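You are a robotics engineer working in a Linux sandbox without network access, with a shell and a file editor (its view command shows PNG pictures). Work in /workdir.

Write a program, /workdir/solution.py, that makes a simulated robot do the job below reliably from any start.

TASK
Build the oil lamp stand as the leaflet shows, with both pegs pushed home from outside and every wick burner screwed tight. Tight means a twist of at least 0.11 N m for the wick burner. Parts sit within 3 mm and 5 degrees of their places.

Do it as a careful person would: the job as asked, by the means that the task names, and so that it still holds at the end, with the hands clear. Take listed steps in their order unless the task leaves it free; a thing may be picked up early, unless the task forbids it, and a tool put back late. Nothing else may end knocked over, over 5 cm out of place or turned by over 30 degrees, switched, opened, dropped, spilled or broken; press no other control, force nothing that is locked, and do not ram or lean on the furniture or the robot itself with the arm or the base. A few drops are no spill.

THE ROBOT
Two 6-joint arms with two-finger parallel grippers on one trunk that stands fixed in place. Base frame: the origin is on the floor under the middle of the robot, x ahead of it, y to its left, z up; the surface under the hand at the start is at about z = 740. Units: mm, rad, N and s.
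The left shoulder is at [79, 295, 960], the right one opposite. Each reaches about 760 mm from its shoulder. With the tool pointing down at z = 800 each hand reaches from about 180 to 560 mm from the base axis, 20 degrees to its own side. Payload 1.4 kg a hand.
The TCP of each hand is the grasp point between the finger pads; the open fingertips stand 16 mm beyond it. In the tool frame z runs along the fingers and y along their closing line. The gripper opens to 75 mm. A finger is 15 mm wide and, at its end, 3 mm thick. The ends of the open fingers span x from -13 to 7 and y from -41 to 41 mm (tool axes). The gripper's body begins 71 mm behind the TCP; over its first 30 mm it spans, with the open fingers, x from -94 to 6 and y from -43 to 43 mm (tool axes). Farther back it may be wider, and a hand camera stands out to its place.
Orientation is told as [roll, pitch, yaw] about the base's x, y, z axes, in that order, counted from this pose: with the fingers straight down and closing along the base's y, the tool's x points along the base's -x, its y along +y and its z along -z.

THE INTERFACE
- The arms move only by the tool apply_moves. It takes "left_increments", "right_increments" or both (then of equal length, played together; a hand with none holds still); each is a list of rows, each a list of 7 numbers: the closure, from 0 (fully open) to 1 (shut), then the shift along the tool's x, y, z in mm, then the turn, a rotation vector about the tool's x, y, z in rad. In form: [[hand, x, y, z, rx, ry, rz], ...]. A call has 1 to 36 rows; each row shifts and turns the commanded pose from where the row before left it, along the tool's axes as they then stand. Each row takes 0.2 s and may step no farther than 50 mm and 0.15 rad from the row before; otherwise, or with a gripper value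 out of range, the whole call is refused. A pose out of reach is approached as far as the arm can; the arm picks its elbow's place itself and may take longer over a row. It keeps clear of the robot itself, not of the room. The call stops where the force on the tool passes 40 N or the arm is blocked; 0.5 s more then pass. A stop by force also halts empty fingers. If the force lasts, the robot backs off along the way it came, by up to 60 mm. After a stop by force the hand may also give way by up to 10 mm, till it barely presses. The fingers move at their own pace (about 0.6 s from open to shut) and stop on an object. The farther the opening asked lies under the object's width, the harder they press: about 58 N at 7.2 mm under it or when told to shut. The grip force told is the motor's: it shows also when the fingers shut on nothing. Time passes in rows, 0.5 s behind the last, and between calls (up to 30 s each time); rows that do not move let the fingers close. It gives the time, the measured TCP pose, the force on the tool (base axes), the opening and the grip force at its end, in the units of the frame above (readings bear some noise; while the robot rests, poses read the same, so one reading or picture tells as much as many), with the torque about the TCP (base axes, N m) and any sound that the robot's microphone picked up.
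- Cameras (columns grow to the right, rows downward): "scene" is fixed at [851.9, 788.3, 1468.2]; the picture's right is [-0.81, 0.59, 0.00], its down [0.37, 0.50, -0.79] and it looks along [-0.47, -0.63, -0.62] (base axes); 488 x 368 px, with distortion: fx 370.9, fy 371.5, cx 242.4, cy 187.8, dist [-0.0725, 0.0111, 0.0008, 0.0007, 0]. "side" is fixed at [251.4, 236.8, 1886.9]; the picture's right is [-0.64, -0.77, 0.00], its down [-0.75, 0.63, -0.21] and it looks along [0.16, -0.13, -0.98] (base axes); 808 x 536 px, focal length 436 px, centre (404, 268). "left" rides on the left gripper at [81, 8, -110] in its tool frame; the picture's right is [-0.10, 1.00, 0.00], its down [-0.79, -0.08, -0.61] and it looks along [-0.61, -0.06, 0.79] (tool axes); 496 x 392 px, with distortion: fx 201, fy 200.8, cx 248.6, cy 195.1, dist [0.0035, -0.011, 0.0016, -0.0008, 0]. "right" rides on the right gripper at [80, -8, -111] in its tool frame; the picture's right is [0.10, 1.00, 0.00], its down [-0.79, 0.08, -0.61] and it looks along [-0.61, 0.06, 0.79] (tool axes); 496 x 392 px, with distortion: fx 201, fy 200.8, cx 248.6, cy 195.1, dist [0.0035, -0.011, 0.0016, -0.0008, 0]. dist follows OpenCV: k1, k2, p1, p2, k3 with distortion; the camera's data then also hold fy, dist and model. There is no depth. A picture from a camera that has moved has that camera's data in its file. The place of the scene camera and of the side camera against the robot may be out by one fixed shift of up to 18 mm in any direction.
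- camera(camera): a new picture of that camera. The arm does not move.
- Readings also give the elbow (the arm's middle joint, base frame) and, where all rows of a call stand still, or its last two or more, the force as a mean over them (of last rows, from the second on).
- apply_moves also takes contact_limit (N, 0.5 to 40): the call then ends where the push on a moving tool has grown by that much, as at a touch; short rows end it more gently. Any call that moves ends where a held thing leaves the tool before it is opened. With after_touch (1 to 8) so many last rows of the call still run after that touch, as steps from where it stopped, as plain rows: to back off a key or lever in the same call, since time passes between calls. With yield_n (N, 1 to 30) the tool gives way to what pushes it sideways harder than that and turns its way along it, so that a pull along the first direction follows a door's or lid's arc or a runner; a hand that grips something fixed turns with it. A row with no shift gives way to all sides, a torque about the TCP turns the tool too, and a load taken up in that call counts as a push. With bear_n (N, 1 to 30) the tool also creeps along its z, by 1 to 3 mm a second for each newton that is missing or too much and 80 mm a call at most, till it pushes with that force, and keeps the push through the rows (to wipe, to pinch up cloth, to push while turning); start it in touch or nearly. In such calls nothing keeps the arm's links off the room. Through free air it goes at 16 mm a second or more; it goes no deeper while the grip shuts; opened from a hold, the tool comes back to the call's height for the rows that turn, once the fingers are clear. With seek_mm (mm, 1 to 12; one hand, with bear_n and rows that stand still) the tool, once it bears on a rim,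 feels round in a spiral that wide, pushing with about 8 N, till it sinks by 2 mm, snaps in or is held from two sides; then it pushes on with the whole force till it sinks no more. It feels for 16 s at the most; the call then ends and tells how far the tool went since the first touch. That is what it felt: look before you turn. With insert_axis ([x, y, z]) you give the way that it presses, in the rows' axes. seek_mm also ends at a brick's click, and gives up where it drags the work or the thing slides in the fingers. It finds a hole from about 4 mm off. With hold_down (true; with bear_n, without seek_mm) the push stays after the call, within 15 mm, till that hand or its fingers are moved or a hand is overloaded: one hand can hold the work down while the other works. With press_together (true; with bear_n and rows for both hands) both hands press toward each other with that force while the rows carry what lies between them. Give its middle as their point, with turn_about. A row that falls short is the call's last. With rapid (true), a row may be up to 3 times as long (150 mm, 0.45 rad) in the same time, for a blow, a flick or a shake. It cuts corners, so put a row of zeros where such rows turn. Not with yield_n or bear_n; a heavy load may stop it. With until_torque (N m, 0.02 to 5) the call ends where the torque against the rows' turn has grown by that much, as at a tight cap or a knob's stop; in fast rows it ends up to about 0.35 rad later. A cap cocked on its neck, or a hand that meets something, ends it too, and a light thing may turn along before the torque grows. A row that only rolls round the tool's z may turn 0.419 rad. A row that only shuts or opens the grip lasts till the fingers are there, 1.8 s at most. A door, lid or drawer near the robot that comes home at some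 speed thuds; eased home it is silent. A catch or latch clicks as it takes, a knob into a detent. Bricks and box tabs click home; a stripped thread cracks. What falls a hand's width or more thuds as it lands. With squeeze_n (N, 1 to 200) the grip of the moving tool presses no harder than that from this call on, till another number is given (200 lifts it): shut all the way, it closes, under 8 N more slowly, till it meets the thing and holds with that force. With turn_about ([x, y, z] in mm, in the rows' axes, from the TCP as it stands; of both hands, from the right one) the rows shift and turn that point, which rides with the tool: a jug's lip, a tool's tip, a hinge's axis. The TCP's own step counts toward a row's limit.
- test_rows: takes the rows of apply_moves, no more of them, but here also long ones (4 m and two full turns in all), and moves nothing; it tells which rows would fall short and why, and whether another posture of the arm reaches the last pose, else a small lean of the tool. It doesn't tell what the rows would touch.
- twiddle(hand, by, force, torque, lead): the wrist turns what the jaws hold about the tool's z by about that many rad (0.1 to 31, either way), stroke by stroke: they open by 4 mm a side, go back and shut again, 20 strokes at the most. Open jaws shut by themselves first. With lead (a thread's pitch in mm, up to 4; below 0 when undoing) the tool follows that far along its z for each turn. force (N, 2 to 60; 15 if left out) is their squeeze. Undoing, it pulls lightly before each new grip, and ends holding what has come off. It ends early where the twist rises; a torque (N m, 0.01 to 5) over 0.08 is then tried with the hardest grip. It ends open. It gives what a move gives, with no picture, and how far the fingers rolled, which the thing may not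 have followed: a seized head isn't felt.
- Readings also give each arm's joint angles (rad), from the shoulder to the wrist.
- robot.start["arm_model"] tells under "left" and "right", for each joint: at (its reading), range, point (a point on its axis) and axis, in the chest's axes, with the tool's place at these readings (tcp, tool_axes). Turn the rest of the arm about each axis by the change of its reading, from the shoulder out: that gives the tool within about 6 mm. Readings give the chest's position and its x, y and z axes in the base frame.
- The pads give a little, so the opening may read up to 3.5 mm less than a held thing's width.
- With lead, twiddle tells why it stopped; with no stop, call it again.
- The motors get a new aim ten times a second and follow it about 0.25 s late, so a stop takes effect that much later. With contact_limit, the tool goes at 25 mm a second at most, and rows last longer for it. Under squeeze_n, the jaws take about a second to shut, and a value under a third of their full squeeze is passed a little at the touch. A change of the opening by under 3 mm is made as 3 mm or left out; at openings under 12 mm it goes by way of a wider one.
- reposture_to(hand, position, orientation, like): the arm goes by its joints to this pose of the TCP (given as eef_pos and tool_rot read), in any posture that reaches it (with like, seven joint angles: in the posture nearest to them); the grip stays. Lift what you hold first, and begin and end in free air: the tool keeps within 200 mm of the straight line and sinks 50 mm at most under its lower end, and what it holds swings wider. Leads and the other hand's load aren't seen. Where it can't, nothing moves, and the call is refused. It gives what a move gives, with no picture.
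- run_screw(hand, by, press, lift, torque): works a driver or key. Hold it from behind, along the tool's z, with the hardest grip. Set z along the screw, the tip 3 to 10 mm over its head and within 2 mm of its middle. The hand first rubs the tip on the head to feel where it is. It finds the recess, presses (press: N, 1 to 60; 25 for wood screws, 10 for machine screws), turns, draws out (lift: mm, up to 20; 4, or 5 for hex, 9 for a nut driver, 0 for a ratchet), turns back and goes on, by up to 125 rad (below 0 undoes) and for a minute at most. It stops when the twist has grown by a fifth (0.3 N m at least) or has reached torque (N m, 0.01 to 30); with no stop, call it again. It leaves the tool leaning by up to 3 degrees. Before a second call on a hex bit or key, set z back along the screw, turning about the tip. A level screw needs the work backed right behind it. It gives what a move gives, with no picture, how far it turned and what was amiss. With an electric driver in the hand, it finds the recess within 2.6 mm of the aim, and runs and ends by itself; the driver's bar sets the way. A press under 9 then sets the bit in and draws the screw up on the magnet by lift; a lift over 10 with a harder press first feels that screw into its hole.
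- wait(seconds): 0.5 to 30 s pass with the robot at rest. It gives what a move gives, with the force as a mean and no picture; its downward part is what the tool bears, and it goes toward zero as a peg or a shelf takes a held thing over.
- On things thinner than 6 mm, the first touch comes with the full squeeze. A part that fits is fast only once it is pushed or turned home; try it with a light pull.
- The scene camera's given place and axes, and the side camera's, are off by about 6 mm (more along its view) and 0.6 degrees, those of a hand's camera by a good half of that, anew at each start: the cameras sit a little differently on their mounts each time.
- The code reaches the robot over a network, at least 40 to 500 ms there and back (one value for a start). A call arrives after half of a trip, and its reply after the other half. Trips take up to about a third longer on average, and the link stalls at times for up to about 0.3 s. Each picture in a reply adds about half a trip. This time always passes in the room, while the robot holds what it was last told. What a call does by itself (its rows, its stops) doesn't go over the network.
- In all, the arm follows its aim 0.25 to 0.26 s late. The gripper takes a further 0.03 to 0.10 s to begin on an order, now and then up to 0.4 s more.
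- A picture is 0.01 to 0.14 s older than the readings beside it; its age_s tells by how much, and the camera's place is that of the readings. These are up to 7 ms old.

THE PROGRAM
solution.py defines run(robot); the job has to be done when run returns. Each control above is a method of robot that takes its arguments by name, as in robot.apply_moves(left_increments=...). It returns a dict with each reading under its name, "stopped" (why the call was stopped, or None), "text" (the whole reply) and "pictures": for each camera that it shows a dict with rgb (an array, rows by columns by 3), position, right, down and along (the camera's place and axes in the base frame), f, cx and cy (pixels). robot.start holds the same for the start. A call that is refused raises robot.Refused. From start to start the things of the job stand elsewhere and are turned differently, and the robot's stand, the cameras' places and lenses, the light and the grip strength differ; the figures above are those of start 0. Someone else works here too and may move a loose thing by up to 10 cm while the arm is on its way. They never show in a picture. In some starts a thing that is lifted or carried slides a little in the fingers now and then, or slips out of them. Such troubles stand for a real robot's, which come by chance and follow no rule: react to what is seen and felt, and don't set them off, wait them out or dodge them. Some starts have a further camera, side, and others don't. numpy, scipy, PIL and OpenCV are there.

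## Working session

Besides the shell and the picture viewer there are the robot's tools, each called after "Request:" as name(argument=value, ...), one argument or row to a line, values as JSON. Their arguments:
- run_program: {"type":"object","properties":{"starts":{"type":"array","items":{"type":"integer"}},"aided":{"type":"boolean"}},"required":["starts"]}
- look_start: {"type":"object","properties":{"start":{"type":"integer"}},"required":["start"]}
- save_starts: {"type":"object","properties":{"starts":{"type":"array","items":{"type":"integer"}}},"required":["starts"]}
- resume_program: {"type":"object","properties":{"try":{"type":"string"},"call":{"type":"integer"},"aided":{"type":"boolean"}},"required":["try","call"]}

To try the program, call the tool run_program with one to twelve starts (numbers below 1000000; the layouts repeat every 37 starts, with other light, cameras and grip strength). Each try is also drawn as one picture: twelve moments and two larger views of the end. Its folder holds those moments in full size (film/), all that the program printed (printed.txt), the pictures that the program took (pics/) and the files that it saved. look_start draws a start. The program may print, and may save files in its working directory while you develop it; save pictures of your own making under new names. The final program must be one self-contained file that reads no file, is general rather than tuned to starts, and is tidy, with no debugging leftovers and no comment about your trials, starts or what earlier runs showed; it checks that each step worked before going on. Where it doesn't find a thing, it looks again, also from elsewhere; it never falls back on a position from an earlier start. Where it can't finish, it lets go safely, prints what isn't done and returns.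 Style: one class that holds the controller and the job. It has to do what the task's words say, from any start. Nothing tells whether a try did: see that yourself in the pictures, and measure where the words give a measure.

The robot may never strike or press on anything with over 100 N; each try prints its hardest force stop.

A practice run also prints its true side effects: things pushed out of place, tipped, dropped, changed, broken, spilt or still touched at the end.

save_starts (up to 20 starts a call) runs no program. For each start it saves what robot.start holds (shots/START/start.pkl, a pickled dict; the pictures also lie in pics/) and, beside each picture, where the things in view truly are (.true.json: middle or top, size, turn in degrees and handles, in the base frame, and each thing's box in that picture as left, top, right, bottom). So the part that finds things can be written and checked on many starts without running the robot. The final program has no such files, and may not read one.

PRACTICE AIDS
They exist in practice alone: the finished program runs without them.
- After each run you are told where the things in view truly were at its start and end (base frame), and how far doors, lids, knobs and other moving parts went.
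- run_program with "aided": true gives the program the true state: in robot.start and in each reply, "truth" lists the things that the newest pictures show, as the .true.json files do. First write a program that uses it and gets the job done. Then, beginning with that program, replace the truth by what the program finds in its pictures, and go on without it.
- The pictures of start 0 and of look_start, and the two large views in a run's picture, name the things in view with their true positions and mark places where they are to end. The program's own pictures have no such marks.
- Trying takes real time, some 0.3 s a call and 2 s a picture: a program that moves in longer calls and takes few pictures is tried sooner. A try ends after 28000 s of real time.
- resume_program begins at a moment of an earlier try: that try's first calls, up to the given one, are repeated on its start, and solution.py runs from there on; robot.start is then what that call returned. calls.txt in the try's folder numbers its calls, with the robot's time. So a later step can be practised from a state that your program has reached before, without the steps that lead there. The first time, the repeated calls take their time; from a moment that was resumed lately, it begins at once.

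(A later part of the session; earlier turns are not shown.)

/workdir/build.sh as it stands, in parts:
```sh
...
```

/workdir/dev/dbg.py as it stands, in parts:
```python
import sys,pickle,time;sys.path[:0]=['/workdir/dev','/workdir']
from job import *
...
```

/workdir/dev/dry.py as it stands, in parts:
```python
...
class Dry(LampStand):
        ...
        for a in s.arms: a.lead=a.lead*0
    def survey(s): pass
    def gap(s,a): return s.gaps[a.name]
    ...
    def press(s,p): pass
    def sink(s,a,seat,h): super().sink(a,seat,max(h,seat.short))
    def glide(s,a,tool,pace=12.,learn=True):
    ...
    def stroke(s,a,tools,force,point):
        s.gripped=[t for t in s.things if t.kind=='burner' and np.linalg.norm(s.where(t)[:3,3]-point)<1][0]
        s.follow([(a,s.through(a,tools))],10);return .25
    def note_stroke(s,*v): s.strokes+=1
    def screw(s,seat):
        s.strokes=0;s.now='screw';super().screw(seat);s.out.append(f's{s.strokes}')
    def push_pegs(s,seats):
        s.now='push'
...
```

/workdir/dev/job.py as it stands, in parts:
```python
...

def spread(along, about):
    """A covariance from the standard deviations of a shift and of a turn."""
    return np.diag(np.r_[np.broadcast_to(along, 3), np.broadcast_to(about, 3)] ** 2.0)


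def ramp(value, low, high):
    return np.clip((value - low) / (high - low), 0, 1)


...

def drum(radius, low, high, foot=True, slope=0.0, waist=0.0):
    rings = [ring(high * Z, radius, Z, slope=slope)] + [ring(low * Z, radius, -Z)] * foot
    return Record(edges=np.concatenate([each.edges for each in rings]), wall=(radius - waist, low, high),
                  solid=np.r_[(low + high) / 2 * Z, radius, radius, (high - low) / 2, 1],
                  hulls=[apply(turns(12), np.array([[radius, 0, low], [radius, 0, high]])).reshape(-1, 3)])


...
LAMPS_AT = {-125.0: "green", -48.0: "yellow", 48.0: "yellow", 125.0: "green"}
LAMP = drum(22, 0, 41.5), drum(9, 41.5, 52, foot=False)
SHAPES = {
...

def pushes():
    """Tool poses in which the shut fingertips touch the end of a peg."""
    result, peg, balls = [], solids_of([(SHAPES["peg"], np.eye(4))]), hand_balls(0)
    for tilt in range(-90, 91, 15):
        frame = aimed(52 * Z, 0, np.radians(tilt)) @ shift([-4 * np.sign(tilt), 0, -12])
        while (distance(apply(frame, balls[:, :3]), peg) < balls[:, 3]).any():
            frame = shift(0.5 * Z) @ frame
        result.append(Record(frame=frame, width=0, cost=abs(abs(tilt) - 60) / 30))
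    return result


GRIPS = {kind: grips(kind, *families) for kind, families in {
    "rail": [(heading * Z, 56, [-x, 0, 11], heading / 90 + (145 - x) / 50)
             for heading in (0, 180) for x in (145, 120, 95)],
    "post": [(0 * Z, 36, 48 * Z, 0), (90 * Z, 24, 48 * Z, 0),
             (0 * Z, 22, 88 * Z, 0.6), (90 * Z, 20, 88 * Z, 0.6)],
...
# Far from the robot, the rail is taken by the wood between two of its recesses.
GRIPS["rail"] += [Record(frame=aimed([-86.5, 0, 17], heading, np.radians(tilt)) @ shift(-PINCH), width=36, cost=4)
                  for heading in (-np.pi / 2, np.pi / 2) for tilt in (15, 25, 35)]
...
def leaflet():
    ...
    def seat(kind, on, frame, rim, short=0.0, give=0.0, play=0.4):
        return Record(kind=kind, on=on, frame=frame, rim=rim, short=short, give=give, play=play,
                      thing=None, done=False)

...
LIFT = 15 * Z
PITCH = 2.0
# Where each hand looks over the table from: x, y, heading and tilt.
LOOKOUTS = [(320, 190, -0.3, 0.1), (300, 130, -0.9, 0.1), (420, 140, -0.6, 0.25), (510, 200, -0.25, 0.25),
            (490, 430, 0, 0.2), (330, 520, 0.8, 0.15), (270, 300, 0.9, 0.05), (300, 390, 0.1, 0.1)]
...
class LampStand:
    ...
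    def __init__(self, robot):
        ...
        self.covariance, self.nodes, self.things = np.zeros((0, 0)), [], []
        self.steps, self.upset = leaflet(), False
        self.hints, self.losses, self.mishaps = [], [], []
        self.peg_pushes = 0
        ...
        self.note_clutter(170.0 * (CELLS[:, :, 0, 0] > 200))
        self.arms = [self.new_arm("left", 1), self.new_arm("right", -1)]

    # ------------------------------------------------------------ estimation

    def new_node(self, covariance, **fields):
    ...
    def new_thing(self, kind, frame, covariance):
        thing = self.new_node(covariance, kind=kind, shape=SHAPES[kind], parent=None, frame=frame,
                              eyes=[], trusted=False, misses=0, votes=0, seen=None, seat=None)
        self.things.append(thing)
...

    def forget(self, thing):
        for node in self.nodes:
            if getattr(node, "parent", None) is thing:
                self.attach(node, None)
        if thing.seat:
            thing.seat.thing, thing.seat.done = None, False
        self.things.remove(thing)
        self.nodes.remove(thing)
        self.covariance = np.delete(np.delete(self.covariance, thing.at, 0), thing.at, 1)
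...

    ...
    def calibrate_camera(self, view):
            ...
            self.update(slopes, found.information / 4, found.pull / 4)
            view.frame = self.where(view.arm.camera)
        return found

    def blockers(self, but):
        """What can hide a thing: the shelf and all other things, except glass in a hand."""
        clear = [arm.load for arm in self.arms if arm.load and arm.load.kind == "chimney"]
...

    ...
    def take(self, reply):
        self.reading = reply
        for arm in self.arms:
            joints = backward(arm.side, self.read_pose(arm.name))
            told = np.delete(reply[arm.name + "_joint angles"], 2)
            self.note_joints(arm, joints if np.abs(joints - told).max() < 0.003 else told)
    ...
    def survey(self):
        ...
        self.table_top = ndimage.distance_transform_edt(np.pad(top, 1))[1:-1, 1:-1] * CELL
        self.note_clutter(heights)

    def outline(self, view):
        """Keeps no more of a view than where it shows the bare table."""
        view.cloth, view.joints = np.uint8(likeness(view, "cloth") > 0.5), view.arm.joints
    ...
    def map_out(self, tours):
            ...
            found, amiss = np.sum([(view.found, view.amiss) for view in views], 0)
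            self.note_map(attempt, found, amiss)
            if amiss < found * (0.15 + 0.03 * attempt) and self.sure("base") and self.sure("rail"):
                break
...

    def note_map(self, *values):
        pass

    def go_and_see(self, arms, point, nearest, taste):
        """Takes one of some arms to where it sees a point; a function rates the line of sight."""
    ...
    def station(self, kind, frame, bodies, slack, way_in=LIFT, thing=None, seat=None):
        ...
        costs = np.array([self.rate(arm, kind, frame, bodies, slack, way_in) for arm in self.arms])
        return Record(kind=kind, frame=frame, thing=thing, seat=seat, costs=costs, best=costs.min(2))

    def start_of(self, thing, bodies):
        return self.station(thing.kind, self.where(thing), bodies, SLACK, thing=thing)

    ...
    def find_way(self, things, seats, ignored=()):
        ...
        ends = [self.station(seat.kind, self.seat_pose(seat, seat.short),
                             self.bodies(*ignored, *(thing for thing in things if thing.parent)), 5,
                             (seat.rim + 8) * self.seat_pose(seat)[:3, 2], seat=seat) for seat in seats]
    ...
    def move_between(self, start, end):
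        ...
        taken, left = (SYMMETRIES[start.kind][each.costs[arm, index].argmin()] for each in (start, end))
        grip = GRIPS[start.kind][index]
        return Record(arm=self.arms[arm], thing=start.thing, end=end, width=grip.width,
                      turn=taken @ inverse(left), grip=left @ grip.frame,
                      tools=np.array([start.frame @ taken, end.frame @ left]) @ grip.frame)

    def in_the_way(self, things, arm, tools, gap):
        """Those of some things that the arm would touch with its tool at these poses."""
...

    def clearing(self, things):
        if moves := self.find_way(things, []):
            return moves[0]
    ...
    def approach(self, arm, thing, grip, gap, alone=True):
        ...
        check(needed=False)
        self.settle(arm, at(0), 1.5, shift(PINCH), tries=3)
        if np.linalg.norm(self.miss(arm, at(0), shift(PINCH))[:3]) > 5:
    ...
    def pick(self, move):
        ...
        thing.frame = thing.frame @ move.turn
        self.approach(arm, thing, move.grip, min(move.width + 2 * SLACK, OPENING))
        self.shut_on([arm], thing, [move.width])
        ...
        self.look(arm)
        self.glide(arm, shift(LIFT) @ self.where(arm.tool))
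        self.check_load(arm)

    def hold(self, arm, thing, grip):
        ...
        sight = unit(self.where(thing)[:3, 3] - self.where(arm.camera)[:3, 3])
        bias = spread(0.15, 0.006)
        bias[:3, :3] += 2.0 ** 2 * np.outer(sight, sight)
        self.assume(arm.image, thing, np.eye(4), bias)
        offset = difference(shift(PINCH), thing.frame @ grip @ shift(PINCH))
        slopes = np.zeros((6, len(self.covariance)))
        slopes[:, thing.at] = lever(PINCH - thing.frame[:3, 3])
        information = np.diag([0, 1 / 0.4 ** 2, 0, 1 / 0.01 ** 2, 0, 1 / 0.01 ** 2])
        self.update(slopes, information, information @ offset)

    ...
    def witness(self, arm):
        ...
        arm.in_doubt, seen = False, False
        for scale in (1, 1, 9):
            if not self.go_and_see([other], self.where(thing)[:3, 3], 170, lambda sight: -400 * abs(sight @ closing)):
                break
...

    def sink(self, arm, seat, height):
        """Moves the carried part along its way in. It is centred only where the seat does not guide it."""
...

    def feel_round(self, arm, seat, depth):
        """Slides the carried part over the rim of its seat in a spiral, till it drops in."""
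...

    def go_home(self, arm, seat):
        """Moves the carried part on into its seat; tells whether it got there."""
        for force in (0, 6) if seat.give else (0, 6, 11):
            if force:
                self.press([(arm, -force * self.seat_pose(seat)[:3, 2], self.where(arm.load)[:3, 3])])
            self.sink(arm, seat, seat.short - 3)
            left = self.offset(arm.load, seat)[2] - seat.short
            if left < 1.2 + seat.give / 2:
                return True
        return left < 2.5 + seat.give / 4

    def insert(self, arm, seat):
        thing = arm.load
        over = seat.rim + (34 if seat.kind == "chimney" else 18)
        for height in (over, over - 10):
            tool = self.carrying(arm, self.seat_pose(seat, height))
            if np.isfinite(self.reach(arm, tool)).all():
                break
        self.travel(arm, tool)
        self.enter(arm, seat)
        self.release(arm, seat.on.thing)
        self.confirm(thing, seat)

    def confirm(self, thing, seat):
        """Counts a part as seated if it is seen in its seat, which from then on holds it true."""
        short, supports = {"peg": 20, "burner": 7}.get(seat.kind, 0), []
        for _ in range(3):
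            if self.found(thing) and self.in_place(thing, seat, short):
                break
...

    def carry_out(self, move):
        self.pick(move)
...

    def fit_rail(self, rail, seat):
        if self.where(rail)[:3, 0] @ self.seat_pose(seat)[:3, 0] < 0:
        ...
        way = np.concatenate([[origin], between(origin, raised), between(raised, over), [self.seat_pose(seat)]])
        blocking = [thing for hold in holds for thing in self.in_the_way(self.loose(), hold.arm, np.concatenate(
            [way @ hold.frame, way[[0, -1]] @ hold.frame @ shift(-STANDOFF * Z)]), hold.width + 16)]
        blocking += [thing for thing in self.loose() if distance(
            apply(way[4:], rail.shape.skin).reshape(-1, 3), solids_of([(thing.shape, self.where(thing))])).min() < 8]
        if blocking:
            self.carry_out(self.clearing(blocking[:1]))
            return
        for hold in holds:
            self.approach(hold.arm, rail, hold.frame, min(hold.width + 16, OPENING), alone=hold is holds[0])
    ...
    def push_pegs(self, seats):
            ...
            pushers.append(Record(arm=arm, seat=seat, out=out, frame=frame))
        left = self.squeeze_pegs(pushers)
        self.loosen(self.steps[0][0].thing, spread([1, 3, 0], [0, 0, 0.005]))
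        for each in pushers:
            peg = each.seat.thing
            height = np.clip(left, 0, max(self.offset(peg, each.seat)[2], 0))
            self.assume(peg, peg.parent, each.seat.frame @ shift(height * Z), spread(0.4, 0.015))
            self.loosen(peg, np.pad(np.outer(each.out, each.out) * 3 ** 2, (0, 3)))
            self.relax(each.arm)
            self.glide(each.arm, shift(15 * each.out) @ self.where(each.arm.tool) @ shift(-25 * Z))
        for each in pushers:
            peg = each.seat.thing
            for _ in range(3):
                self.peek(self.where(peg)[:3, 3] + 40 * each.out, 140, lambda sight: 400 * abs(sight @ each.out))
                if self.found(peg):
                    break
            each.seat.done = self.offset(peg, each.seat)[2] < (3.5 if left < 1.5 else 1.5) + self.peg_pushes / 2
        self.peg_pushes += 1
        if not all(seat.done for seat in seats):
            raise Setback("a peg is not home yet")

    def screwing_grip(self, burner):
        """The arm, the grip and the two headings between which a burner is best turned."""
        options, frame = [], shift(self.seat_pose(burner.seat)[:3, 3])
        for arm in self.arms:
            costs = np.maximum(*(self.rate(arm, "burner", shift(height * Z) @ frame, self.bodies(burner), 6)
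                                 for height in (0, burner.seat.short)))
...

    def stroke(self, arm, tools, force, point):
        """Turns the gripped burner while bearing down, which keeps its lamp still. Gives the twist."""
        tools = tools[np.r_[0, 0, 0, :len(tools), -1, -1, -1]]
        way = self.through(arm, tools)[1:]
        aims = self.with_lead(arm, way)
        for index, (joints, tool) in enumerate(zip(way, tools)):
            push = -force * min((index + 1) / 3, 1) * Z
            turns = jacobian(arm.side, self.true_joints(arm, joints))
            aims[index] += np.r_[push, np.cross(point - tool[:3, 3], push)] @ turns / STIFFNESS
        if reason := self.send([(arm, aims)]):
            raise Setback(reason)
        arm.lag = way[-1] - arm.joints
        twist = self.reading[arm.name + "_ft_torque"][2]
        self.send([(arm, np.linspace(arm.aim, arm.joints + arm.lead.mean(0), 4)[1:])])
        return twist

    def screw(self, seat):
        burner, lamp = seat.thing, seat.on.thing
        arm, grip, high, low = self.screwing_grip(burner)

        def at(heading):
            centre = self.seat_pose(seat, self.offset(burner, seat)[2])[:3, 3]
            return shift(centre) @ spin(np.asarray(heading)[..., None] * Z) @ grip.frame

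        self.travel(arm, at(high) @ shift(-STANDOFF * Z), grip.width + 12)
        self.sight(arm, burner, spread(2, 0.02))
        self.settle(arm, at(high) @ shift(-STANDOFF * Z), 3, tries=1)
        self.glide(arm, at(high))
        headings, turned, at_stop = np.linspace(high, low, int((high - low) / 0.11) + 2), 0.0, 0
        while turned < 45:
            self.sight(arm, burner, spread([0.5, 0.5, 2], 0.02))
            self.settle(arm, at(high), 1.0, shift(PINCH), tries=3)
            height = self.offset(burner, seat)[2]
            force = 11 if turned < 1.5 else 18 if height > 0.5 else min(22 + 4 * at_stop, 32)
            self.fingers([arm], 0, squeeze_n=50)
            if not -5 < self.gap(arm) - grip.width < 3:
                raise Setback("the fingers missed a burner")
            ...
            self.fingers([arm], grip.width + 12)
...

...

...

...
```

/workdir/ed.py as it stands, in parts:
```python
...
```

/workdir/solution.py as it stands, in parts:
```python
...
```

```bash
cd /workdir && cat > /tmp/e1.py <<'EOF'
import sys;sys.path.insert(0,'/workdir')
from ed import ed
ed('a',
'''def drum(radius, low, high, foot=True, slope=0.0, waist=0.0):
    rings = [ring(high * Z, radius, Z, slope=slope)] + [ring(low * Z, radius, -Z)] * foot
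    return Record(edges=np.concatenate([each.edges for each in rings]), wall=(radius - waist, low, high),
''','''def drum(radius, low, high, foot=True, slope=0.0, waist=0.0, bevel=0.0):
    rings = [ring(high * Z, radius, Z, slope=slope)] + [ring((low + bevel) * Z, radius, -Z)] * foot
    return Record(edges=np.concatenate([each.edges for each in rings]), wall=(radius - waist, low + bevel, high),
''',
'LAMP = drum(22, 0, 41.5), ','LAMP = drum(22, 0, 41.5, bevel=3), ',
'width=36, cost=4','width=32, cost=4',
'''                      thing=None, done=False)''','''                      thing=None, done=False, tries=0, turned=0.0, beyond=0.0)''')
ed('c',
'eyes=[], trusted=False, misses=0, votes=0, seen=None, seat=None)','eyes=[], trusted=False, misses=0, votes=0, seen=None, seat=None, way_out=LIFT)',
'''PITCH = 2.0
''','''PITCH = 2.0
MOST_LAG = 128.0  # the robot stops a tool that is much farther than this from its command
''',
'''        if thing.seat:
            thing.seat.thing, thing.seat.done = None, False
        self.things.remove(thing)
''','''        self.unseat(thing)
        self.things.remove(thing)
''',
'''    def forget(self, thing):
''','''    def unseat(self, thing):
        if thing.seat:
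            thing.seat.thing, thing.seat.done, thing.seat = None, False, None

    def forget(self, thing):
''')
ed('e',
'''        return Record(kind=kind, frame=frame, thing=thing, seat=seat, costs=costs, best=costs.min(2))''',
'''        return Record(kind=kind, frame=frame, way_in=way_in, thing=thing, seat=seat, costs=costs, best=costs.min(2))''',
'''bodies, SLACK, thing=thing)''','''bodies, SLACK, thing.way_out, thing=thing)''',
'''        grip = GRIPS[start.kind][index]
        return Record(arm=self.arms[arm], thing=start.thing, end=end, width=grip.width,
                      turn=taken @ inverse(left), grip=left @ grip.frame,
                      tools=np.array([start.frame @ taken, end.frame @ left]) @ grip.frame)
''','''        grip = GRIPS[start.kind][index]
        tools = np.array([start.frame @ taken, end.frame @ left]) @ grip.frame
        passed = [tools, tools @ shift(-18 * Z), tools @ shift(-STANDOFF * Z), shift([start.way_in, end.way_in]) @ tools]
        return Record(arm=self.arms[arm], thing=start.thing, end=end, width=grip.width,
                      turn=taken @ inverse(left), grip=left @ grip.frame, tools=np.concatenate(passed))
''',
('    def in_the_way(','    def clearing('),
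'''    def rooms(self, things, arm, tools, gap):
        """How near the arm comes to each of some things with its tool at these poses."""
        centres, radii = self.balls(arm, self.reach(arm, tools, spare=0.0), gap)
        return np.array([np.nanmin(distance(centres.reshape(-1, 3), solids_of([(thing.shape, self.where(thing))]))
                                   .reshape(-1, len(radii)) - radii) for thing in things])

    def within_reach(self, thing, *ignored):
        return np.isfinite(self.start_of(thing, self.bodies(thing, *ignored)).best.min())

    def next_move(self, things, seats):
        """A move that brings one of these parts on, if need be by clearing a neighbour away."""
        if moves := self.find_way(things, seats):
            return moves[0]
        movable = [thing for thing in self.loose() if thing not in things and self.within_reach(thing)]
        if movable and (moves := self.find_way(things, seats, movable)):
            rooms = [self.rooms(movable, move.arm, move.tools, move.width + 2 * SLACK) for move in moves]
            return self.clearing(movable[np.min(rooms, 0).argmin()])
        for thing in things:
            if not (thing.parent or self.within_reach(thing, *movable)):
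                thing.trusted, thing.eyes = False, []  # it may have been mistaken
        raise Setback("no grip reaches the %s" % things[0].kind)

''',
'''    def clearing(self, things):
        if moves := self.find_way(things, []):''','''    def clearing(self, thing):
        if moves := self.find_way([thing], []):''',
'self.settle(arm, at(0), 1.5, shift(PINCH), tries=3)','self.settle(arm, at(0), 1.5, shift(PINCH), tries=5)',
'''        self.glide(arm, shift(LIFT) @ self.where(arm.tool))
        self.check_load(arm)
''','''        self.draw_out(arm)
        self.check_load(arm)

    def draw_out(self, arm):
        """Lifts the carried part off the table, or draws it out of a seat."""
        way, arm.load.way_out = arm.load.way_out, LIFT
        self.glide(arm, shift(way) @ self.where(arm.tool))
''',
'''        information = np.diag([0, 1 / 0.4 ** 2, 0, 1 / 0.01 ** 2, 0, 1 / 0.01 ** 2])
        self.update(''','''        squared = np.array([X, Z])
        if thing.kind == "finial":  # its round shaft may be held at any roll
            squared = unit(np.cross(Y, thing.frame[None, :3, 2]))
            self.loosen(thing, about(self.where(thing)[:3, 2], 0.15))
        information = block_diag(np.outer(Y, Y) / 0.4 ** 2, squared.T @ squared / 0.01 ** 2)
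        self.update(''',
'''        bias = spread(0.15, 0.006)
        bias[:3, :3] += 2.0 ** 2 * np.outer(sight, sight)
        self.assume(arm.image, thing, np.eye(4), bias)
''','''        self.assume(arm.image, thing, np.eye(4), spread(0.15, 0.006) + along(sight, 2))
''',
'''        for scale in (1, 1, 9):
''','''        for scale in () if thing.kind in ("peg", "burner") else (1, 1, 9):  # the fingers hide these two
''')
ed('a',
'''def ramp(''','''def along(axis, size):
    """The covariance of a shift along one axis."""
    return np.pad(np.outer(axis, axis) * size ** 2, (0, 3))


def about(axis, size):
    """The covariance of a turn about one axis."""
    return np.pad(np.outer(axis, axis) * size ** 2, (3, 0))


def ramp(''',
'''def spread(along, about):
    """A covariance from the standard deviations of a shift and of a turn."""
    return np.diag(np.r_[np.broadcast_to(along, 3), np.broadcast_to(about, 3)] ** 2.0)''',
'''def spread(shifted, turned):
    """A covariance from the standard deviations of a shift and of a turn."""
    return np.diag(np.r_[np.broadcast_to(shifted, 3), np.broadcast_to(turned, 3)] ** 2.0)''')
ed('f',
('    def sink(','    def feel_round('),
'''    def sink(self, arm, seat, height, lift=0.0):
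        """Moves the carried part along its way in. It is centred only where the seat does not guide it."""
        axes, offset = self.seat_pose(seat)[:3, :3], self.offset(arm.load, seat)[:3]
        way = axes @ (height * Z - offset * [seat.play > 1, seat.play > 1, 1])
        if lift:
            way[2] += lift + max(-(axes @ offset)[2], 0)
        self.glide(arm, shift(way) @ self.where(arm.tool), pace=6, learn=False)

''',
('    def go_home(','    def insert('),
'''    def go_home(self, arm, seat):
        """Moves the carried part on into its seat; tells whether it got there."""
        if seat.kind == "peg":
            return self.slide_home(arm, seat)
        for force in (0, 6, 11):
            if force:
                self.press([(arm, -force * self.seat_pose(seat)[:3, 2], self.where(arm.load)[:3, 3])])
            self.sink(arm, seat, seat.short - 3)
            left = self.offset(arm.load, seat)[2] - seat.short
            if left < 1.2:
                return True
        return left < 2.5

    def slide_home(self, arm, seat):
        """Slides a peg in as far as the fingers let it, and holds it up so that its head clears the rail."""
        for lift in (1.5, 2.5, 3.5):
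            self.sink(arm, seat, seat.short - 3, lift)
            if self.offset(arm.load, seat)[2] > seat.short + 5:
                self.press([(arm, -6 * self.seat_pose(seat)[:3, 2], self.where(arm.load)[:3, 3])])
                self.sink(arm, seat, seat.short - 3, lift)
            left = self.offset(arm.load, seat)[2] - seat.short
            if left < 0.5 or left > 6:
                break
            if lift < 3:
                self.sink(arm, seat, seat.short + 6)
        return left < 4.5

''',
'''        self.travel(arm, tool)
        self.enter(arm, seat)
''','''        self.travel(arm, tool)
        thing.way_out = (seat.rim - seat.short + 10) * self.seat_pose(seat)[:3, 2]
        arm.in_doubt |= seat.kind in ("post", "finial")  # the hand's own camera sees these end on
        self.enter(arm, seat)
''',
'''        short, supports = {"peg": 20, "burner": 7}.get(seat.kind, 0), []
''','''        seat.tries += 1
        short, supports = {"peg": min(8 + 3 * seat.tries, 20), "burner": 7}.get(seat.kind, 0), []
        if seat.kind == "finial":
            self.see_heading(thing)
''',
'''    def carry_out(self, move):''','''    def see_heading(self, finial):
        """Looks at the finial along the plane of its crescent, where any turn of it shows."""
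        frame = self.where(finial)
        self.loosen(finial, about(Z, 0.1))
        for _ in range(2):
            self.peek(apply(frame, 160 * Z[None])[0], 130, lambda sight: 500 * abs(sight @ frame[:3, 1]))

    def carry_out(self, move):''',
'''        blocking = [thing for hold in holds for thing in self.in_the_way(self.loose(), hold.arm, np.concatenate(
            [way @ hold.frame, way[[0, -1]] @ hold.frame @ shift(-STANDOFF * Z)]), hold.width + 16)]
        blocking += [thing for thing in self.loose() if distance(
            apply(way[4:], rail.shape.skin).reshape(-1, 3), solids_of([(thing.shape, self.where(thing))])).min() < 8]
        if blocking:
            self.carry_out(self.clearing(blocking[:1]))
            return
''','''        if blocker := self.in_the_rails_way(way, holds):
            self.carry_out(self.clearing(blocker))
            return
''',
'''    def fit_rail(self, rail, seat):''','''    def in_the_rails_way(self, way, holds):
        """A loose part that the rail or a hand would touch as the rail goes through these poses."""
        things, skin = self.loose(), apply(way[4:], SHAPES["rail"].skin).reshape(-1, 3)
        rooms = [[distance(skin, solids_of([(thing.shape, self.where(thing))])).min() - 6 for thing in things]]
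        for hold in holds:
            tools = np.concatenate([way @ hold.frame, way[[0, -1]] @ hold.frame @ shift(-STANDOFF * Z)])
            rooms.append(self.rooms(things, hold.arm, tools, hold.width + 16))
        return things[np.min(rooms, 0).argmin()] if np.min(rooms, initial=2) < 2 else None

    def fit_rail(self, rail, seat):''',
'''            self.loosen(peg, np.pad(np.outer(each.out, each.out) * 3 ** 2, (0, 3)))''','''            self.loosen(peg, along(each.out, 3))''',
('''        for each in pushers:
            peg = each.seat.thing
            for _ in range(3):''','    def screwing_grip('),
'''        for each in pushers:
            self.inspect_peg(each.seat, (3.5 if left < 1.5 else 1.5) + self.peg_pushes / 2)
        self.peg_pushes += 1
        if not all(seat.done for seat in seats):
            raise Setback("a peg is not home yet")

    def inspect_peg(self, seat, tolerance):
        """Looks from the side how far a peg is in. One whose head is caught on the rail counts as loose."""
        peg, out, misses = seat.thing, self.seat_pose(seat)[:3, 2], 0
        for _ in range(4):
            view = self.peek(self.where(peg)[:3, 3] + 40 * out, 140, lambda sight: 400 * abs(sight @ out))
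            if view and (self.found(peg) or self.measure(view, peg, along(out, 8) + spread(0.5, 0.02))):
                break
            misses += self.amiss(peg)
        else:
            if misses > 1:
                return self.lose(peg)
        height = self.offset(peg, seat)[2]
        seat.done = height < tolerance
        if height > seat.short + 0.5 and self.peg_pushes % 2 == 0:
            self.unseat(peg)

''',
('    def stroke(','    # ------------------------------------------------------------ the job'),
'''    def stroke(self, arm, tools, force, point):
        """Turns the gripped burner while bearing down, which keeps its lamp still.

        Gives the twist at the end, or None if the robot stopped on the way.
        """
        tools = tools[np.r_[0, 0, 0, :len(tools), -1, -1, -1]]
        way = self.through(arm, tools)[1:]
        wrenches = np.column_stack([np.tile(-Z, (len(way), 1)), np.cross(Z, point - tools[:, :3, 3])])
        bends = force * np.einsum("nw,nwj->nj", wrenches, jacobian(arm.side, self.true_joints(arm, way))) / STIFFNESS
        lag = np.linalg.norm((forward(arm.side, way + bends) - forward(arm.side, way))[:, :3, 3], axis=1).max()
        shares = ramp(np.arange(len(way)), -1, 2) * min(MOST_LAG / lag, 1)
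        if self.send([(arm, self.with_lead(arm, way) + shares[:, None] * bends)]):
            return None
        twist = self.reading[arm.name + "_ft_torque"][2]
        self.send([(arm, np.linspace(arm.aim, arm.joints + arm.lead.mean(0), 4)[1:])])
        return twist

    def screw(self, seat):
        """Turns a burner down to its stop, and on till the twist is there or its lamp has long turned along."""
        burner, lamp = seat.thing, seat.on.thing
        arm, grip, high, low = self.screwing_grip(burner)

        def at(heading):
            centre = self.seat_pose(seat, self.offset(burner, seat)[2])[:3, 3]
            return shift(centre) @ spin(np.asarray(heading)[..., None] * Z) @ grip.frame

        self.travel(arm, at(high) @ shift(-STANDOFF * Z), grip.width + 12)
        self.sight(arm, burner, spread(2, 0.02))
        self.settle(arm, at(high) @ shift(-STANDOFF * Z), 3, tries=1)
        self.glide(arm, at(high))
        headings, limit, stops = np.linspace(high, low, int((high - low) / 0.11) + 2), seat.turned + 45, 0
        while seat.turned < limit and stops < 3:
            self.sight(arm, burner, spread([0.5, 0.5, 2], 0.02))
            self.settle(arm, at(high), 1.0, shift(PINCH), tries=3)
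            height, start = self.offset(burner, seat)[2], self.where(arm.tool)
            at_stop = height < 0.5 + 2 * ramp(seat.turned, 22, 42)
            self.fingers([arm], 0, squeeze_n=50)
            if not -5 < self.gap(arm) - grip.width < 3:
                raise Setback("the fingers missed a burner")
            force = (11 if seat.turned < 1.5 else 26 if at_stop else 18) - 3 * stops
            twist = self.stroke(arm, at(headings), force, self.where(burner)[:3, 3])
            angle = -difference(self.where(arm.tool), start)[5]
            self.fingers([arm], grip.width + 12)
            seat.turned, stops = seat.turned + angle, stops + (twist is None)
            seat.beyond += angle * (at_stop and twist is not None)
            burner.frame = shift(-np.clip(angle * PITCH / (2 * np.pi), 0, max(height, 0)) * Z) @ burner.frame
            self.loosen(burner, spread([0.1, 0.1, 0.5], [0.003, 0.003, 0]))
            self.loosen(lamp, spread([0.4, 0.4, 0.05], [0.004, 0.004, 0]))
            seat.done = seat.beyond > (3 if twist and twist > 0.2 else 10)
            if seat.done:
                break
            self.follow([(arm, self.through(arm, at(headings[::-1])))], 30)
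        self.glide(arm, at(low if seat.done else high) @ shift(-STANDOFF * Z))
        if not seat.done:
            raise Setback("a burner does not get tight")

''',
'''            for thing in self.loose(*{seat.kind for seat in self.steps[index]} - {"rail"} or ["post"]):
''','''            kinds = {seat.kind for seat in self.steps[index]}
            for thing in [thing for thing in self.loose() if thing.kind in kinds]:
''',
'''                self.glide(arm, shift(25 * Z) @ self.where(arm.tool))
''','''                self.draw_out(arm)
''')
EOF
./py /tmp/e1.py && ./build.sh && grep -n "along\b" dev/job.py | head -40
```

```text
106:def along(axis, size):
107:    """The covariance of a shift along one axis."""
208:def edge_rows(points, along, first, second, sort):
211:                              for part in (points, along, first, second)),
234:    for along, first, second in ((X, Y, Z), (Y, X, Z), (Z, X, Y)):
238:                edges.append(line(middle - half * along, middle + half * along, one, two).edges)
252:    sides = [line(centre + half * (out - along), centre + half * (out + along), Z, out, RIM)
253:             for out, along in ((X, Y), (-X, Y), (Y, X), (-Y, X))]
470:    A seat is a frame on an earlier seat. A part that comes along the seat's z enters it
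498:    axes = np.column_stack([picture[key] for key in ("right", "down", "along")])
595:    along, out = (project(view, points + 0.2 * rows[:, at:at + 3] @ frame[:3, :3].T) - pixels
597:    normals = unit(along) @ [[0, 1], [-1, 0]]
599:    steps = np.cumsum(np.minimum(np.linalg.norm(along, axis=1) * 10 / spacing, 1))
646:    """For each sample, the offset of the best edge along its normal, and that edge's weight."""
740:    along = np.linalg.eigh(np.cov(flat.T))[1][:, 1]
742:        family = spin(np.arctan2(along[1], along[0]) * Z) @ family
1066:        """The doubt about a thing that may have been moved along what it rests on."""
1360:        """Moves arms together along lists of postures, at so many mm a row at most."""
1765:        self.assume(arm.image, thing, np.eye(4), spread(0.15, 0.006) + along(sight, 2))
1877:        """Moves the carried part along its way in. It is centred only where the seat does not guide it."""
1990:        """Looks at the finial along the plane of its crescent, where any turn of it shows."""
2161:            self.loosen(peg, along(each.out, 3))
2175:            if view and (self.found(peg) or self.measure(view, peg, along(out, 8) + spread(0.5, 0.02))):
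2219:        """Turns a burner down to its stop, and on till the twist is there or its lamp has long turned along."""
```

```bash
cd /workdir && cat > /tmp/e2.py <<'EOF'
import sys;sys.path.insert(0,'/workdir')
from ed import ed
ed('a','def along(axis, size)','def shift_doubt(axis, size)','def about(axis, size)','def turn_doubt(axis, size)')
ed('c','''STANDOFF, SLACK = 45.0, 9.0  # how far the hand stops short of a part, and each finger beside it
''','''STANDOFF = 45.0  # how far the hand stops short of a part
SLACK, SNUG = 9.0, 5.0  # how far each finger stays beside a part on the table, and on the stand
''')
ed('e','+ along(sight, 2)','+ shift_doubt(sight, 2)','about(self.where(thing)[:3, 2], 0.15)','turn_doubt(self.where(thing)[:3, 2], 0.15)',
'''        return Record(kind=kind, frame=frame, way_in=way_in, thing=thing, seat=seat, costs=costs, best=costs.min(2))''',
'''        return Record(kind=kind, frame=frame, slack=slack, way_in=way_in, thing=thing, seat=seat,
                      costs=costs, best=costs.min(2))''',
'''bodies, SLACK, thing.way_out, thing=thing)''','''bodies, SNUG if thing.parent else SLACK,
                            thing.way_out, thing=thing)''',
'''if thing.parent)), 5,''','''if thing.parent)), SNUG,''',
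'''                      turn=taken @ inverse(left), grip''','''                      gap=min(grip.width + 2 * start.slack, OPENING),
                      turn=taken @ inverse(left), grip''',
'move.tools, move.width + 2 * SLACK)','move.tools, move.gap)',
'move.grip, min(move.width + 2 * SLACK, OPENING))','move.grip, move.gap)')
ed('f','along(each.out, 3)','shift_doubt(each.out, 3)','along(out, 8)','shift_doubt(out, 8)','about(Z, 0.1)','turn_doubt(Z, 0.1)',
' and self.peg_pushes % 2 == 0:',':',
'''        else:
            self.carry_out(self.next_move(things, free))
''','''        elif things[0].parent and not self.within_reach(things[0]):
            self.confirm(things[0], min(free, key=lambda seat: np.linalg.norm(self.offset(things[0], seat)[:3])))
        else:
            self.carry_out(self.next_move(things, free))
''')
import re
s=open('/workdir/dev/live.py').read()
s=s.replace('''    def note_stroke(s,a,h,f,tw): s.ev(f'  stroke h{h:.2f} f{f} tw{tw:.3f} lag{F(a.lag*1e3,0)} F{s.reading[a.name+"_force"]}')
''','''    def stroke(s,a,tools,f,p):
        L=sys._getframe(1).f_locals;z=s.pinches()[a.side<0];s.first=None;tw=super().stroke(a,tools,f,p)
        s.ev(f'  stroke h{L["height"]:.2f} f{f} tw{tw} turned{L["seat"].turned:.1f} beyond{L["seat"].beyond:.1f} F{s.first} d{F(s.pinches()[a.side<0]-z)}');return tw
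''')
s=s.replace('''        return super().take(r)
''','''        if s.__dict__.get('first',0) is None: s.first=[r[a.name+'_force'] for a in s.arms if not a.parked]
        return super().take(r)
''')
s=s.replace('''    def sink(s,a,seat,h):
        b=s.O(a.load,seat);super().sink(a,seat,h);s.ev('  sink',h,b''','''    def sink(s,a,seat,h,lift=0):
        b=s.O(a.load,seat);super().sink(a,seat,h,lift);s.ev('  sink',h,lift,b''')
s=s.replace(";a.in_doubt|=os.path.exists('/workdir/dev/always')","")
s=s.replace("        if s.robot.n>int(open('/workdir/dev/limit.txt').read()): raise KeyError('limit')\n","        if s.robot.n>LIMIT: raise KeyError('limit')\n")
s=s.replace("class Live(LampStand):","LIMIT=3000\nclass Live(LampStand):")
s=s.replace('''        T=truth_of(startno());e=[]
        for k,f in T:
            d=[np.linalg.norm(apply(s.where(t),t.shape.skin.mean(0)[None])-apply(f,SHAPES[k].skin.mean(0)[None])) for t in kinds(s,k)];e.append(min(d+[99]))
        s.ev('err',F(e))
''','')
s=s.replace("open(f'/workdir/v/lay{startno()%37}.pkl','wb')","open('lay.pkl','wb')")
s=s.replace("if k not in('on','thing','done')})","if k not in('on','thing','done') and(k not in('tries','turned','beyond') or k not in vars(q))})")
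s=s.replace("t.seen=None\n","t.seen=None;vars(t).setdefault('way_out',LIFT)\n")
open('/workdir/dev/live.py','w').write(s)
s=open('/workdir/dev/dry.py').read()
s=s.replace("def sink(s,a,seat,h): super().sink(a,seat,max(h,seat.short))","def sink(s,a,seat,h,lift=0): super().sink(a,seat,max(h,seat.short))")
s=s.replace("s.follow([(a,s.through(a,tools))],10);return .25\n    def note_stroke(s,*v): s.strokes+=1","s.follow([(a,s.through(a,tools))],10);s.strokes+=1;return .25\n    def witness(s,a): a.in_doubt=False")
open('/workdir/dev/dry.py','w').write(s)
EOF
./py /tmp/e2.py && ./build.sh && rm -f dev/always && (./py dev/dry.py "[26,8,22]" > /tmp/d1.txt & ./py dev/dry.py "[15,27,7]"; wait; cat /tmp/d1.txt)
```

```text
15 31s p230 m313 poR poL peR peL yeR grR yeL grL buR s10 buL s10 buR s10 buR s10 chL chR chL chR fiR | ok {'pick>approach>glide:green': '0.0/503'}
27 29s p231 m311 poL poR peR peL yeR grR grL yeL buR s10 buL s10 buR s10 buL s10 chL chL chR chR fiR | ok 
7 28s p232 m311 poL poL peR peL grR yeL grL yeL buL s10 buL s10 buR s11 buR s10 chL chL chL chR fiR | ok 
26 33s p106 m140 yeR* poL fiR* poR peL peR* peR | [('Setback: no fingertip reaches the end of a peg', 12), ('Not done: peg, peg, green, yellow, yellow, green, burner, burner, burn', 1)] {'fit_rail>approach>settle>glide:rail': '-8.2/105', 'fit_rail>let_rail_go>glide:rail': '-8.1/126', 'recover>let_go>glide:push': '0.0/526', 'finish>let_go>glide:push': '0.0/526'}
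8 58s p254 m337 poR poL peL* peL fiR* peL* peL yeL grR grL yeR buR s10 buL s10 buL s10 buL s10 chR chL chL chL fiR | ok 
22 34s p241 m324 poL poL peL peR* peR yeL grL grR yeR buL s10 buR s10 buL s10 buR s10 chR chR chL chL fiR | ok 
```

```bash
cd /workdir && ls v/lay*.pkl | tr '\n' ' '; cat > dev/k4.py <<'EOF'
from dry import *
j=make(int(sys.argv[1]))
class Stop(Exception): pass
def pp(seats): raise Stop()
j.push_pegs=pp
try: j.build()
except Stop: pass
print('base',F(j.where(j.steps[0][0].thing)[:3,3]),np.degrees(np.arctan2(*j.where(j.steps[0][0].thing)[1::-1,0])))
seats=sorted(j.steps[3],key=lambda s:-j.seat_pose(s)[1,3])
for a,s in zip(j.arms,seats):
    out=j.seat_pose(s)[:3,2];print(a.name,F(j.seat_pose(s)[:3,3]),F(out,2))
    for nm,B in(('all',j.bodies(s.thing)),('stand',j.bodies(s.thing,*j.loose())),('none',[])):
        c=j.rate(a,'push',j.seat_pose(s),B,1,28*out);print(nm,np.isfinite(c).sum(),c.min())
    tools=j.seat_pose(s)@SYMMETRIES['push']@np.array([g.frame for g in GRIPS['push']])[:,None]
    J=j.reach(a,np.stack([tools,tools@shift(-18*Z),tools@shift(-45*Z),shift(28*out)@tools]));print(np.isfinite(J[...,0]).sum((1,2)),np.argwhere(np.isfinite(J[...,0]).all(0)))
print([(t.kind,F(j.where(t)[:3,3],0)) for t in j.loose()])
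EOF
./py dev/k4.py 26; ./py - <<'EOF'
import sys;sys.path.insert(0,'dev')
from dbg import *
for r in range(37):
    B=truth_of(r)[0][1];print(r,F(B[:2,3],0),round(np.degrees(np.arctan2(B[1,0],B[0,0]))),end=' | ')
EOF
```

```text
v/lay1.pkl v/lay11.pkl v/lay14.pkl v/lay15.pkl v/lay18.pkl v/lay2.pkl v/lay22.pkl v/lay26.pkl v/lay27.pkl v/lay28.pkl v/lay31.pkl v/lay33.pkl v/lay36.pkl v/lay6.pkl v/lay7.pkl v/lay8.pkl base [567.8, 4.1, 740.1] 96.78433538599424
left [549.2, 161.0, 844.5] [-0.12, 0.99, 0.0]
all 8 1.3588683084184716
stand 11 1.3588683084184716
none 11 1.1599690029361451
[14 14 11 14] [[ 1  2]
 [ 2  2]
 [ 3  2]
 [ 4  2]
 [ 7  3]
 [ 8  0]
 [ 8  3]
 [ 9  0]
 [10  0]
 [11  0]
 [12  0]]
right [586.5, -152.8, 844.2] [0.12, -0.99, -0.0]
all 0 inf
stand 2 19.6607060994645
none 2 19.511092513230306
[4 4 3 4] [[4 1]
 [8 3]
 [9 3]]
[('green', [417.0, -373.0, 740.0]), ('green', [700.0, 250.0, 740.0]), ('finial', [490.0, -465.0, 740.0]), ('yellow', [498.0, 520.0, 740.0]), ('yellow', [385.0, -510.0, 740.0]), ('burner', [357.0, 407.0, 740.0]), ('burner', [346.0, 57.0, 740.0]), ('burner', [382.0, -261.0, 740.0]), ('burner', [621.0, -356.0, 740.0]), ('chimney', [378.0, 339.0, 740.0]), ('chimney', [524.0, 384.0, 740.0]), ('chimney', [405.0, -200.0, 740.0]), ('chimney', [452.0, -264.0, 740.0])]
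0 [497.0, 5.0] -89 | 1 [402.0, 47.0] -91 | 2 [456.0, -8.0] -88 | 3 [477.0, -48.0] 95 | 4 [510.0, -29.0] -90 | 5 [399.0, -67.0] -93 | 6 [466.0, -29.0] -92 | 7 [494.0, 32.0] -88 | 8 [396.0, 112.0] -90 | 9 [456.0, 70.0] -90 | 10 [436.0, 176.0] -90 | 11 [394.0, 87.0] -91 | 12 [419.0, 59.0] -89 | 13 [460.0, -79.0] -92 | 14 [400.0, 107.0] -89 | 15 [456.0, 20.0] -90 | 16 [397.0, 29.0] -91 | 17 [413.0, 127.0] -88 | 18 [506.0, 170.0] -90 | 19 [446.0, -57.0] -89 | 20 [454.0, 113.0] -89 | 21 [466.0, 100.0] 93 | 22 [406.0, 20.0] -90 | 23 [496.0, 68.0] -88 | 24 [481.0, -2.0] -88 | 25 [466.0, -38.0] -95 | 26 [566.0, 5.0] -83 | 27 [401.0, -47.0] -90 | 28 [410.0, 60.0] -90 | 29 [506.0, 70.0] -90 | 30 [447.0, 84.0] -90 | 31 [540.0, 67.0] -90 | 32 [420.0, 68.0] -90 | 33 [515.0, 12.0] -91 | 34 [502.0, -10.0] -89 | 35 [404.0, -7.0] -91 | 36 [544.0, -66.0] -91 | 
```

```bash
cd /workdir && cat > /tmp/e3.py <<'EOF'
import sys;sys.path.insert(0,'/workdir')
from ed import ed
ed('a',('def pushes():','GRIPS = {kind'),
'''def pushes():
    """Tool poses in which the shut fingers touch the end of a peg, with their tips or with one's back."""
    result, peg, balls = [], solids_of([(SHAPES["peg"], np.eye(4))]), hand_balls(0)
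    tips = [(aimed(52 * Z, 0, np.radians(tilt)) @ shift([-4 * np.sign(tilt), 0, -12]), abs(abs(tilt) - 60) / 30)
            for tilt in range(-90, 91, 15)]
    backs = [(shift(52 * Z) @ turn @ spin(side * np.radians(82) * X) @ DOWN @ shift([1.5, 0, -8]), 2.5)
             for side in (1, -1) for turn in turns(24)[:6]]
    for frame, cost in tips + backs:
        while (distance(apply(frame, balls[:, :3]), peg) < balls[:, 3]).any():
            frame = shift(0.5 * Z) @ frame
        result.append(Record(frame=frame, width=0, cost=cost))
    return result


''')
ed('f',('    def push_pegs(','        left = self.squeeze_pegs('),
'''    def pusher(self, arm, seat, *ignored):
        """How an arm best pushes a peg; None if it cannot."""
        frame = self.seat_pose(seat)
        costs = self.rate(arm, "push", frame, self.bodies(seat.thing, *ignored), 1, 28 * frame[:3, 2])
        if np.isinf(costs.min()):
            return None
        index, turn = np.unravel_index(costs.argmin(), costs.shape)
        return Record(arm=arm, seat=seat, out=frame[:3, 2], frame=SYMMETRIES["push"][turn] @ GRIPS["push"][index].frame)

    def push_pegs(self, seats):
        """Pushes both pegs home at once, so that each hand holds the stand against the other."""
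        seats = sorted(seats, key=lambda seat: -self.seat_pose(seat)[1, 3])
        pushers = [self.pusher(arm, seat) for arm, seat in zip(self.arms, seats)]
        if None in pushers:
            movable, index = list(filter(self.within_reach, self.loose())), pushers.index(None)
            if not (each := self.pusher(self.arms[index], seats[index], *movable)):
                raise Setback("no finger reaches the end of a peg")
            tools = self.seat_pose(each.seat) @ shift([0 * Z, 28 * Z]) @ each.frame
            tools = np.concatenate([tools, tools[:1] @ shift(-STANDOFF * Z)])
            return self.carry_out(self.clearing(movable[self.rooms(movable, each.arm, tools, 2).argmin()]))
        for each in pushers:
            self.travel(each.arm, self.where(each.seat.thing) @ shift(12 * Z) @ each.frame, 0, alone=each is pushers[0])
            for away in (4, 0):
                self.look(each.arm)
                tool = self.seat_pose(each.seat, self.offset(each.seat.thing, each.seat)[2] + away) @ each.frame
                self.glide(each.arm, tool, pace=6)
                self.settle(each.arm, tool, 1.5, tries=2)
''')
EOF
./py /tmp/e3.py && ./build.sh && ./py dev/k4.py 26 | head -5 && ./py - <<'EOF'
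import sys;sys.path.insert(0,'dev')
from dbg import *
for g in GRIPS['push'][13::6]: print(g.frame.round(2))
EOF
(./py dev/dry.py "[26,36,31]" > /tmp/d1.txt & ./py dev/dry.py "[18,33,1]"; wait; cat /tmp/d1.txt)
```

```text
base [567.8, 4.1, 740.1] 96.78433538599424
left [549.2, 161.0, 844.5] [-0.12, 0.99, 0.0]
all 13 1.3588683084184716
stand 16 1.3588683084184716
none 16 1.1599690029361451
[[-1.    0.    0.   -1.5 ]
 [ 0.    0.14  0.99 -7.92]
 [-0.    0.99 -0.14 57.11]
 [ 0.    0.    0.    1.  ]]
[[-1.    0.    0.   -1.5 ]
 [-0.    0.14 -0.99  7.92]
 [-0.   -0.99 -0.14 57.11]
 [ 0.    0.    0.    1.  ]]
18 39s p240 m321 poL poR fiR* peR peL grL grL yeL yeL buL s10 buL s10 buL s10 buR s11 chL chL chL chR fiR | ok 
33 33s p242 m326 poR poL peL peR grR yeR yeL grL buL s11 buL s10 buR s10 buR s11 chL chR chR chL fiR* fiR | ok 
1 35s p241 m323 poL poR peR peL* peL grL grR yeR yeL buL s10 buR s10 buL s10 buR s10 chR chR chL chL fiL | ok 
26 53s p261 m354 yeR* poL fiR* poR peL peR* peR yeL yeR grR grL buL s11 buR s11 buL s11 buR s11 chL chL chR chR fiR | ok {'fit_rail>approach>settle>glide:rail': '-8.2/105', 'fit_rail>let_rail_go>glide:rail': '-8.1/126'}
36 32s p241 m323 grR* poR poL peR peL grR grL yeL yeR buR s10 buR s10 buR s11 buL s11 chR chL chL chR fiR | ok 
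31 27s p234 m319 poL poR peR peL grL yeL yeR grR buL s10 buL s10 buR s11 buR s11 chL chL chR chL fiR | ok 
```

```bash
cd /workdir && cat > /tmp/e4.py <<'EOF'
import sys;sys.path.insert(0,'/workdir')
from ed import ed
ed('c','''        self.steps, self.upset = leaflet(), False
''','''        self.steps, self.mapped, self.upset = leaflet(), False, False
''','''self.new_arm("right", -1)]
''','''self.new_arm("right", -1)]
        for arm in self.arms:
            self.calibrate_camera(self.view(arm, robot.start["pictures"][arm.name]))
''','''            view.frame = self.where(view.arm.camera)
        return found

    def blockers''','''
    def blockers''')
ed('e','''        for arm in self.arms:
            self.calibrate_camera(self.view(arm, self.robot.start["pictures"][arm.name]))
''','''        while self.things:
            self.forget(self.things[0])
''','''        self.note_clutter(heights)

''','''        self.note_clutter(heights)
        self.mapped = True

''','''            self.note_map(attempt, found, amiss)
''','','''    def note_map(self, *values):
        pass

''','')
ed('f','''        self.survey()
        setbacks''','''        setbacks''',
'''                if self.upset or self.missing():
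''','''                if not self.mapped:
                    self.survey()
                if self.upset or self.missing():
''',
'''            except (Setback, self.robot.Refused) as setback:
                print("Setback:", setback)
''','''            except Exception as setback:  # whatever it was, the hands are freed and the step is tried anew
                print("Setback:", setback)
''')
s=open('/workdir/dev/live.py').read()
s=s.replace("    def note_map(s,*v): s.ev('map',*v)\n","")
s=s.replace("s.mapping=True;v=super().map_out(t);s.mapping=False;return v","s.mapping=True;v=super().map_out(t);s.mapping=False;s.ev('map',np.sum([(q.found,q.amiss) for q in v],0));return v")
s=s.replace("        if s.things: return\n","")
s=s.replace("raise KeyError('limit')","raise KeyboardInterrupt('limit')").replace("    except Exception: j.ev(traceback.format_exc())","    except BaseException: j.ev(traceback.format_exc())")
s=s.replace("dict(mishaps=[],","dict(mapped=True,mishaps=[],")
s=s.replace("""if f.filename.endswith('job.py')""","""if f.lineno<JOBEND and f.filename==JOBFILE""")
s=s.replace("LIMIT=3000\n","LIMIT=3000;JOBFILE=LampStand.build.__code__.co_filename;JOBEND=LampStand.finish.__code__.co_firstlineno+12\n")
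s=s.replace("""            s.ev('SETBACK',type(e).__name__,str(e)[:200],'>'.join(f.name for f in traceback.extract_tb(e.__traceback__) if f.lineno<JOBEND and f.filename==JOBFILE));raise""","""            s.setback(e);raise""")
s=s.replace("    def nm(s,t)","""    def setback(s,e):
        s.ev('SETBACK',type(e).__name__,str(e)[:200],'>'.join(f.name for f in traceback.extract_tb(e.__traceback__) if f.lineno<JOBEND and f.filename==JOBFILE))
        if not isinstance(e,Setback): s.ev(traceback.format_exc())
    def nm(s,t)""")
s=s.replace("p=min(P,key=lambda p:np.abs(np.subtract(*[r['left_eef_pos']+r['right_eef_pos'] for r in(pickle.load(open(p,'rb'))['reading'],robot.start)])).sum())","p=min(P,key=lambda p:np.abs(np.subtract(*[r['left_eef_pos']+r['right_eef_pos'] for r in(unpick(p)['reading'],robot.start)])).sum())")
s=s.replace("j.__dict__.update(pickle.load(open(path,'rb')))","j.__dict__.update(unpick(path))")
s=s.replace("def load(path,","""class Un(pickle.Unpickler):
    def find_class(s,m,n): return Record if n=='Record' else super().find_class(m,n)
def unpick(p): return Un(open(p,'rb')).load()
import types
Record.__module__='jobrec';sys.modules['jobrec']=types.SimpleNamespace(Record=Record)
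def load(path,""")
open('/workdir/dev/live.py','w').write(s)
s=open('/workdir/dev/dry.py').read()
s=s.replace("def survey(s): pass","def survey(s): s.mapped=True\n    def calibrate_camera(s,v): pass\n    def view(s,a,p): pass")
open('/workdir/dev/dry.py','w').write(s)
EOF
./py /tmp/e4.py && ./build.sh && cat > dev/mk.py <<'EOF'
"""solution.py = job + embedded instrumentation (one file)"""
import ast
src=open('/workdir/dev/dbg.py').read();want={'overlay','Tap','startno','F','D','txt','kinds'}
parts=[ast.get_source_segment(src,n) for n in ast.parse(src).body if getattr(n,'name','') in want]
live=open('/workdir/dev/live.py').read().replace('from dbg import *','import sys,pickle,time')
open('/workdir/solution.py','w').write(open('/workdir/dev/job.py').read()+'\n\n'+'\n'.join(parts)+'\n'+live)
EOF
./py dev/mk.py && cat > /tmp/t.py <<'EOF'
import sys,os,pickle,glob,importlib.util
os.makedirs('/tmp/rp_start81',exist_ok=True);os.chdir('/tmp/rp_start81')
sp=importlib.util.spec_from_file_location('solution','/workdir/solution.py');m=importlib.util.module_from_spec(sp);sp.loader.exec_module(m)
class R: start=pickle.load(open('/workdir/shots/7/start.pkl','rb'));Refused=KeyError
j=m.Live(m.Tap(R));j.ck();print(glob.glob('ck_0*'));j=m.load(glob.glob('ck_0*')[0],m.Tap(R));print(j.mapped)
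j=m.load(sorted(glob.glob('/workdir/runs/033_start81/ck_5*'))[0],m.Tap(R));print(j.mapped,[(q.kind,q.done,q.tries) for q in j.seats()][:5])
EOF
./py /tmp/t.py; ./py dev/dry.py "[2]"
```

```text
['ck_0_0.00.pkl']
False
True [('base', True, 0), ('post', True, 0), ('post', True, 0), ('rail', True, 0), ('peg', np.True_, 0)]
2 33s p233 m316 poR poL peR peL grL grR yeR yeL buL s10 buR s10 buL s10 buR s10 chR chL chR chL fiR | ok 
```

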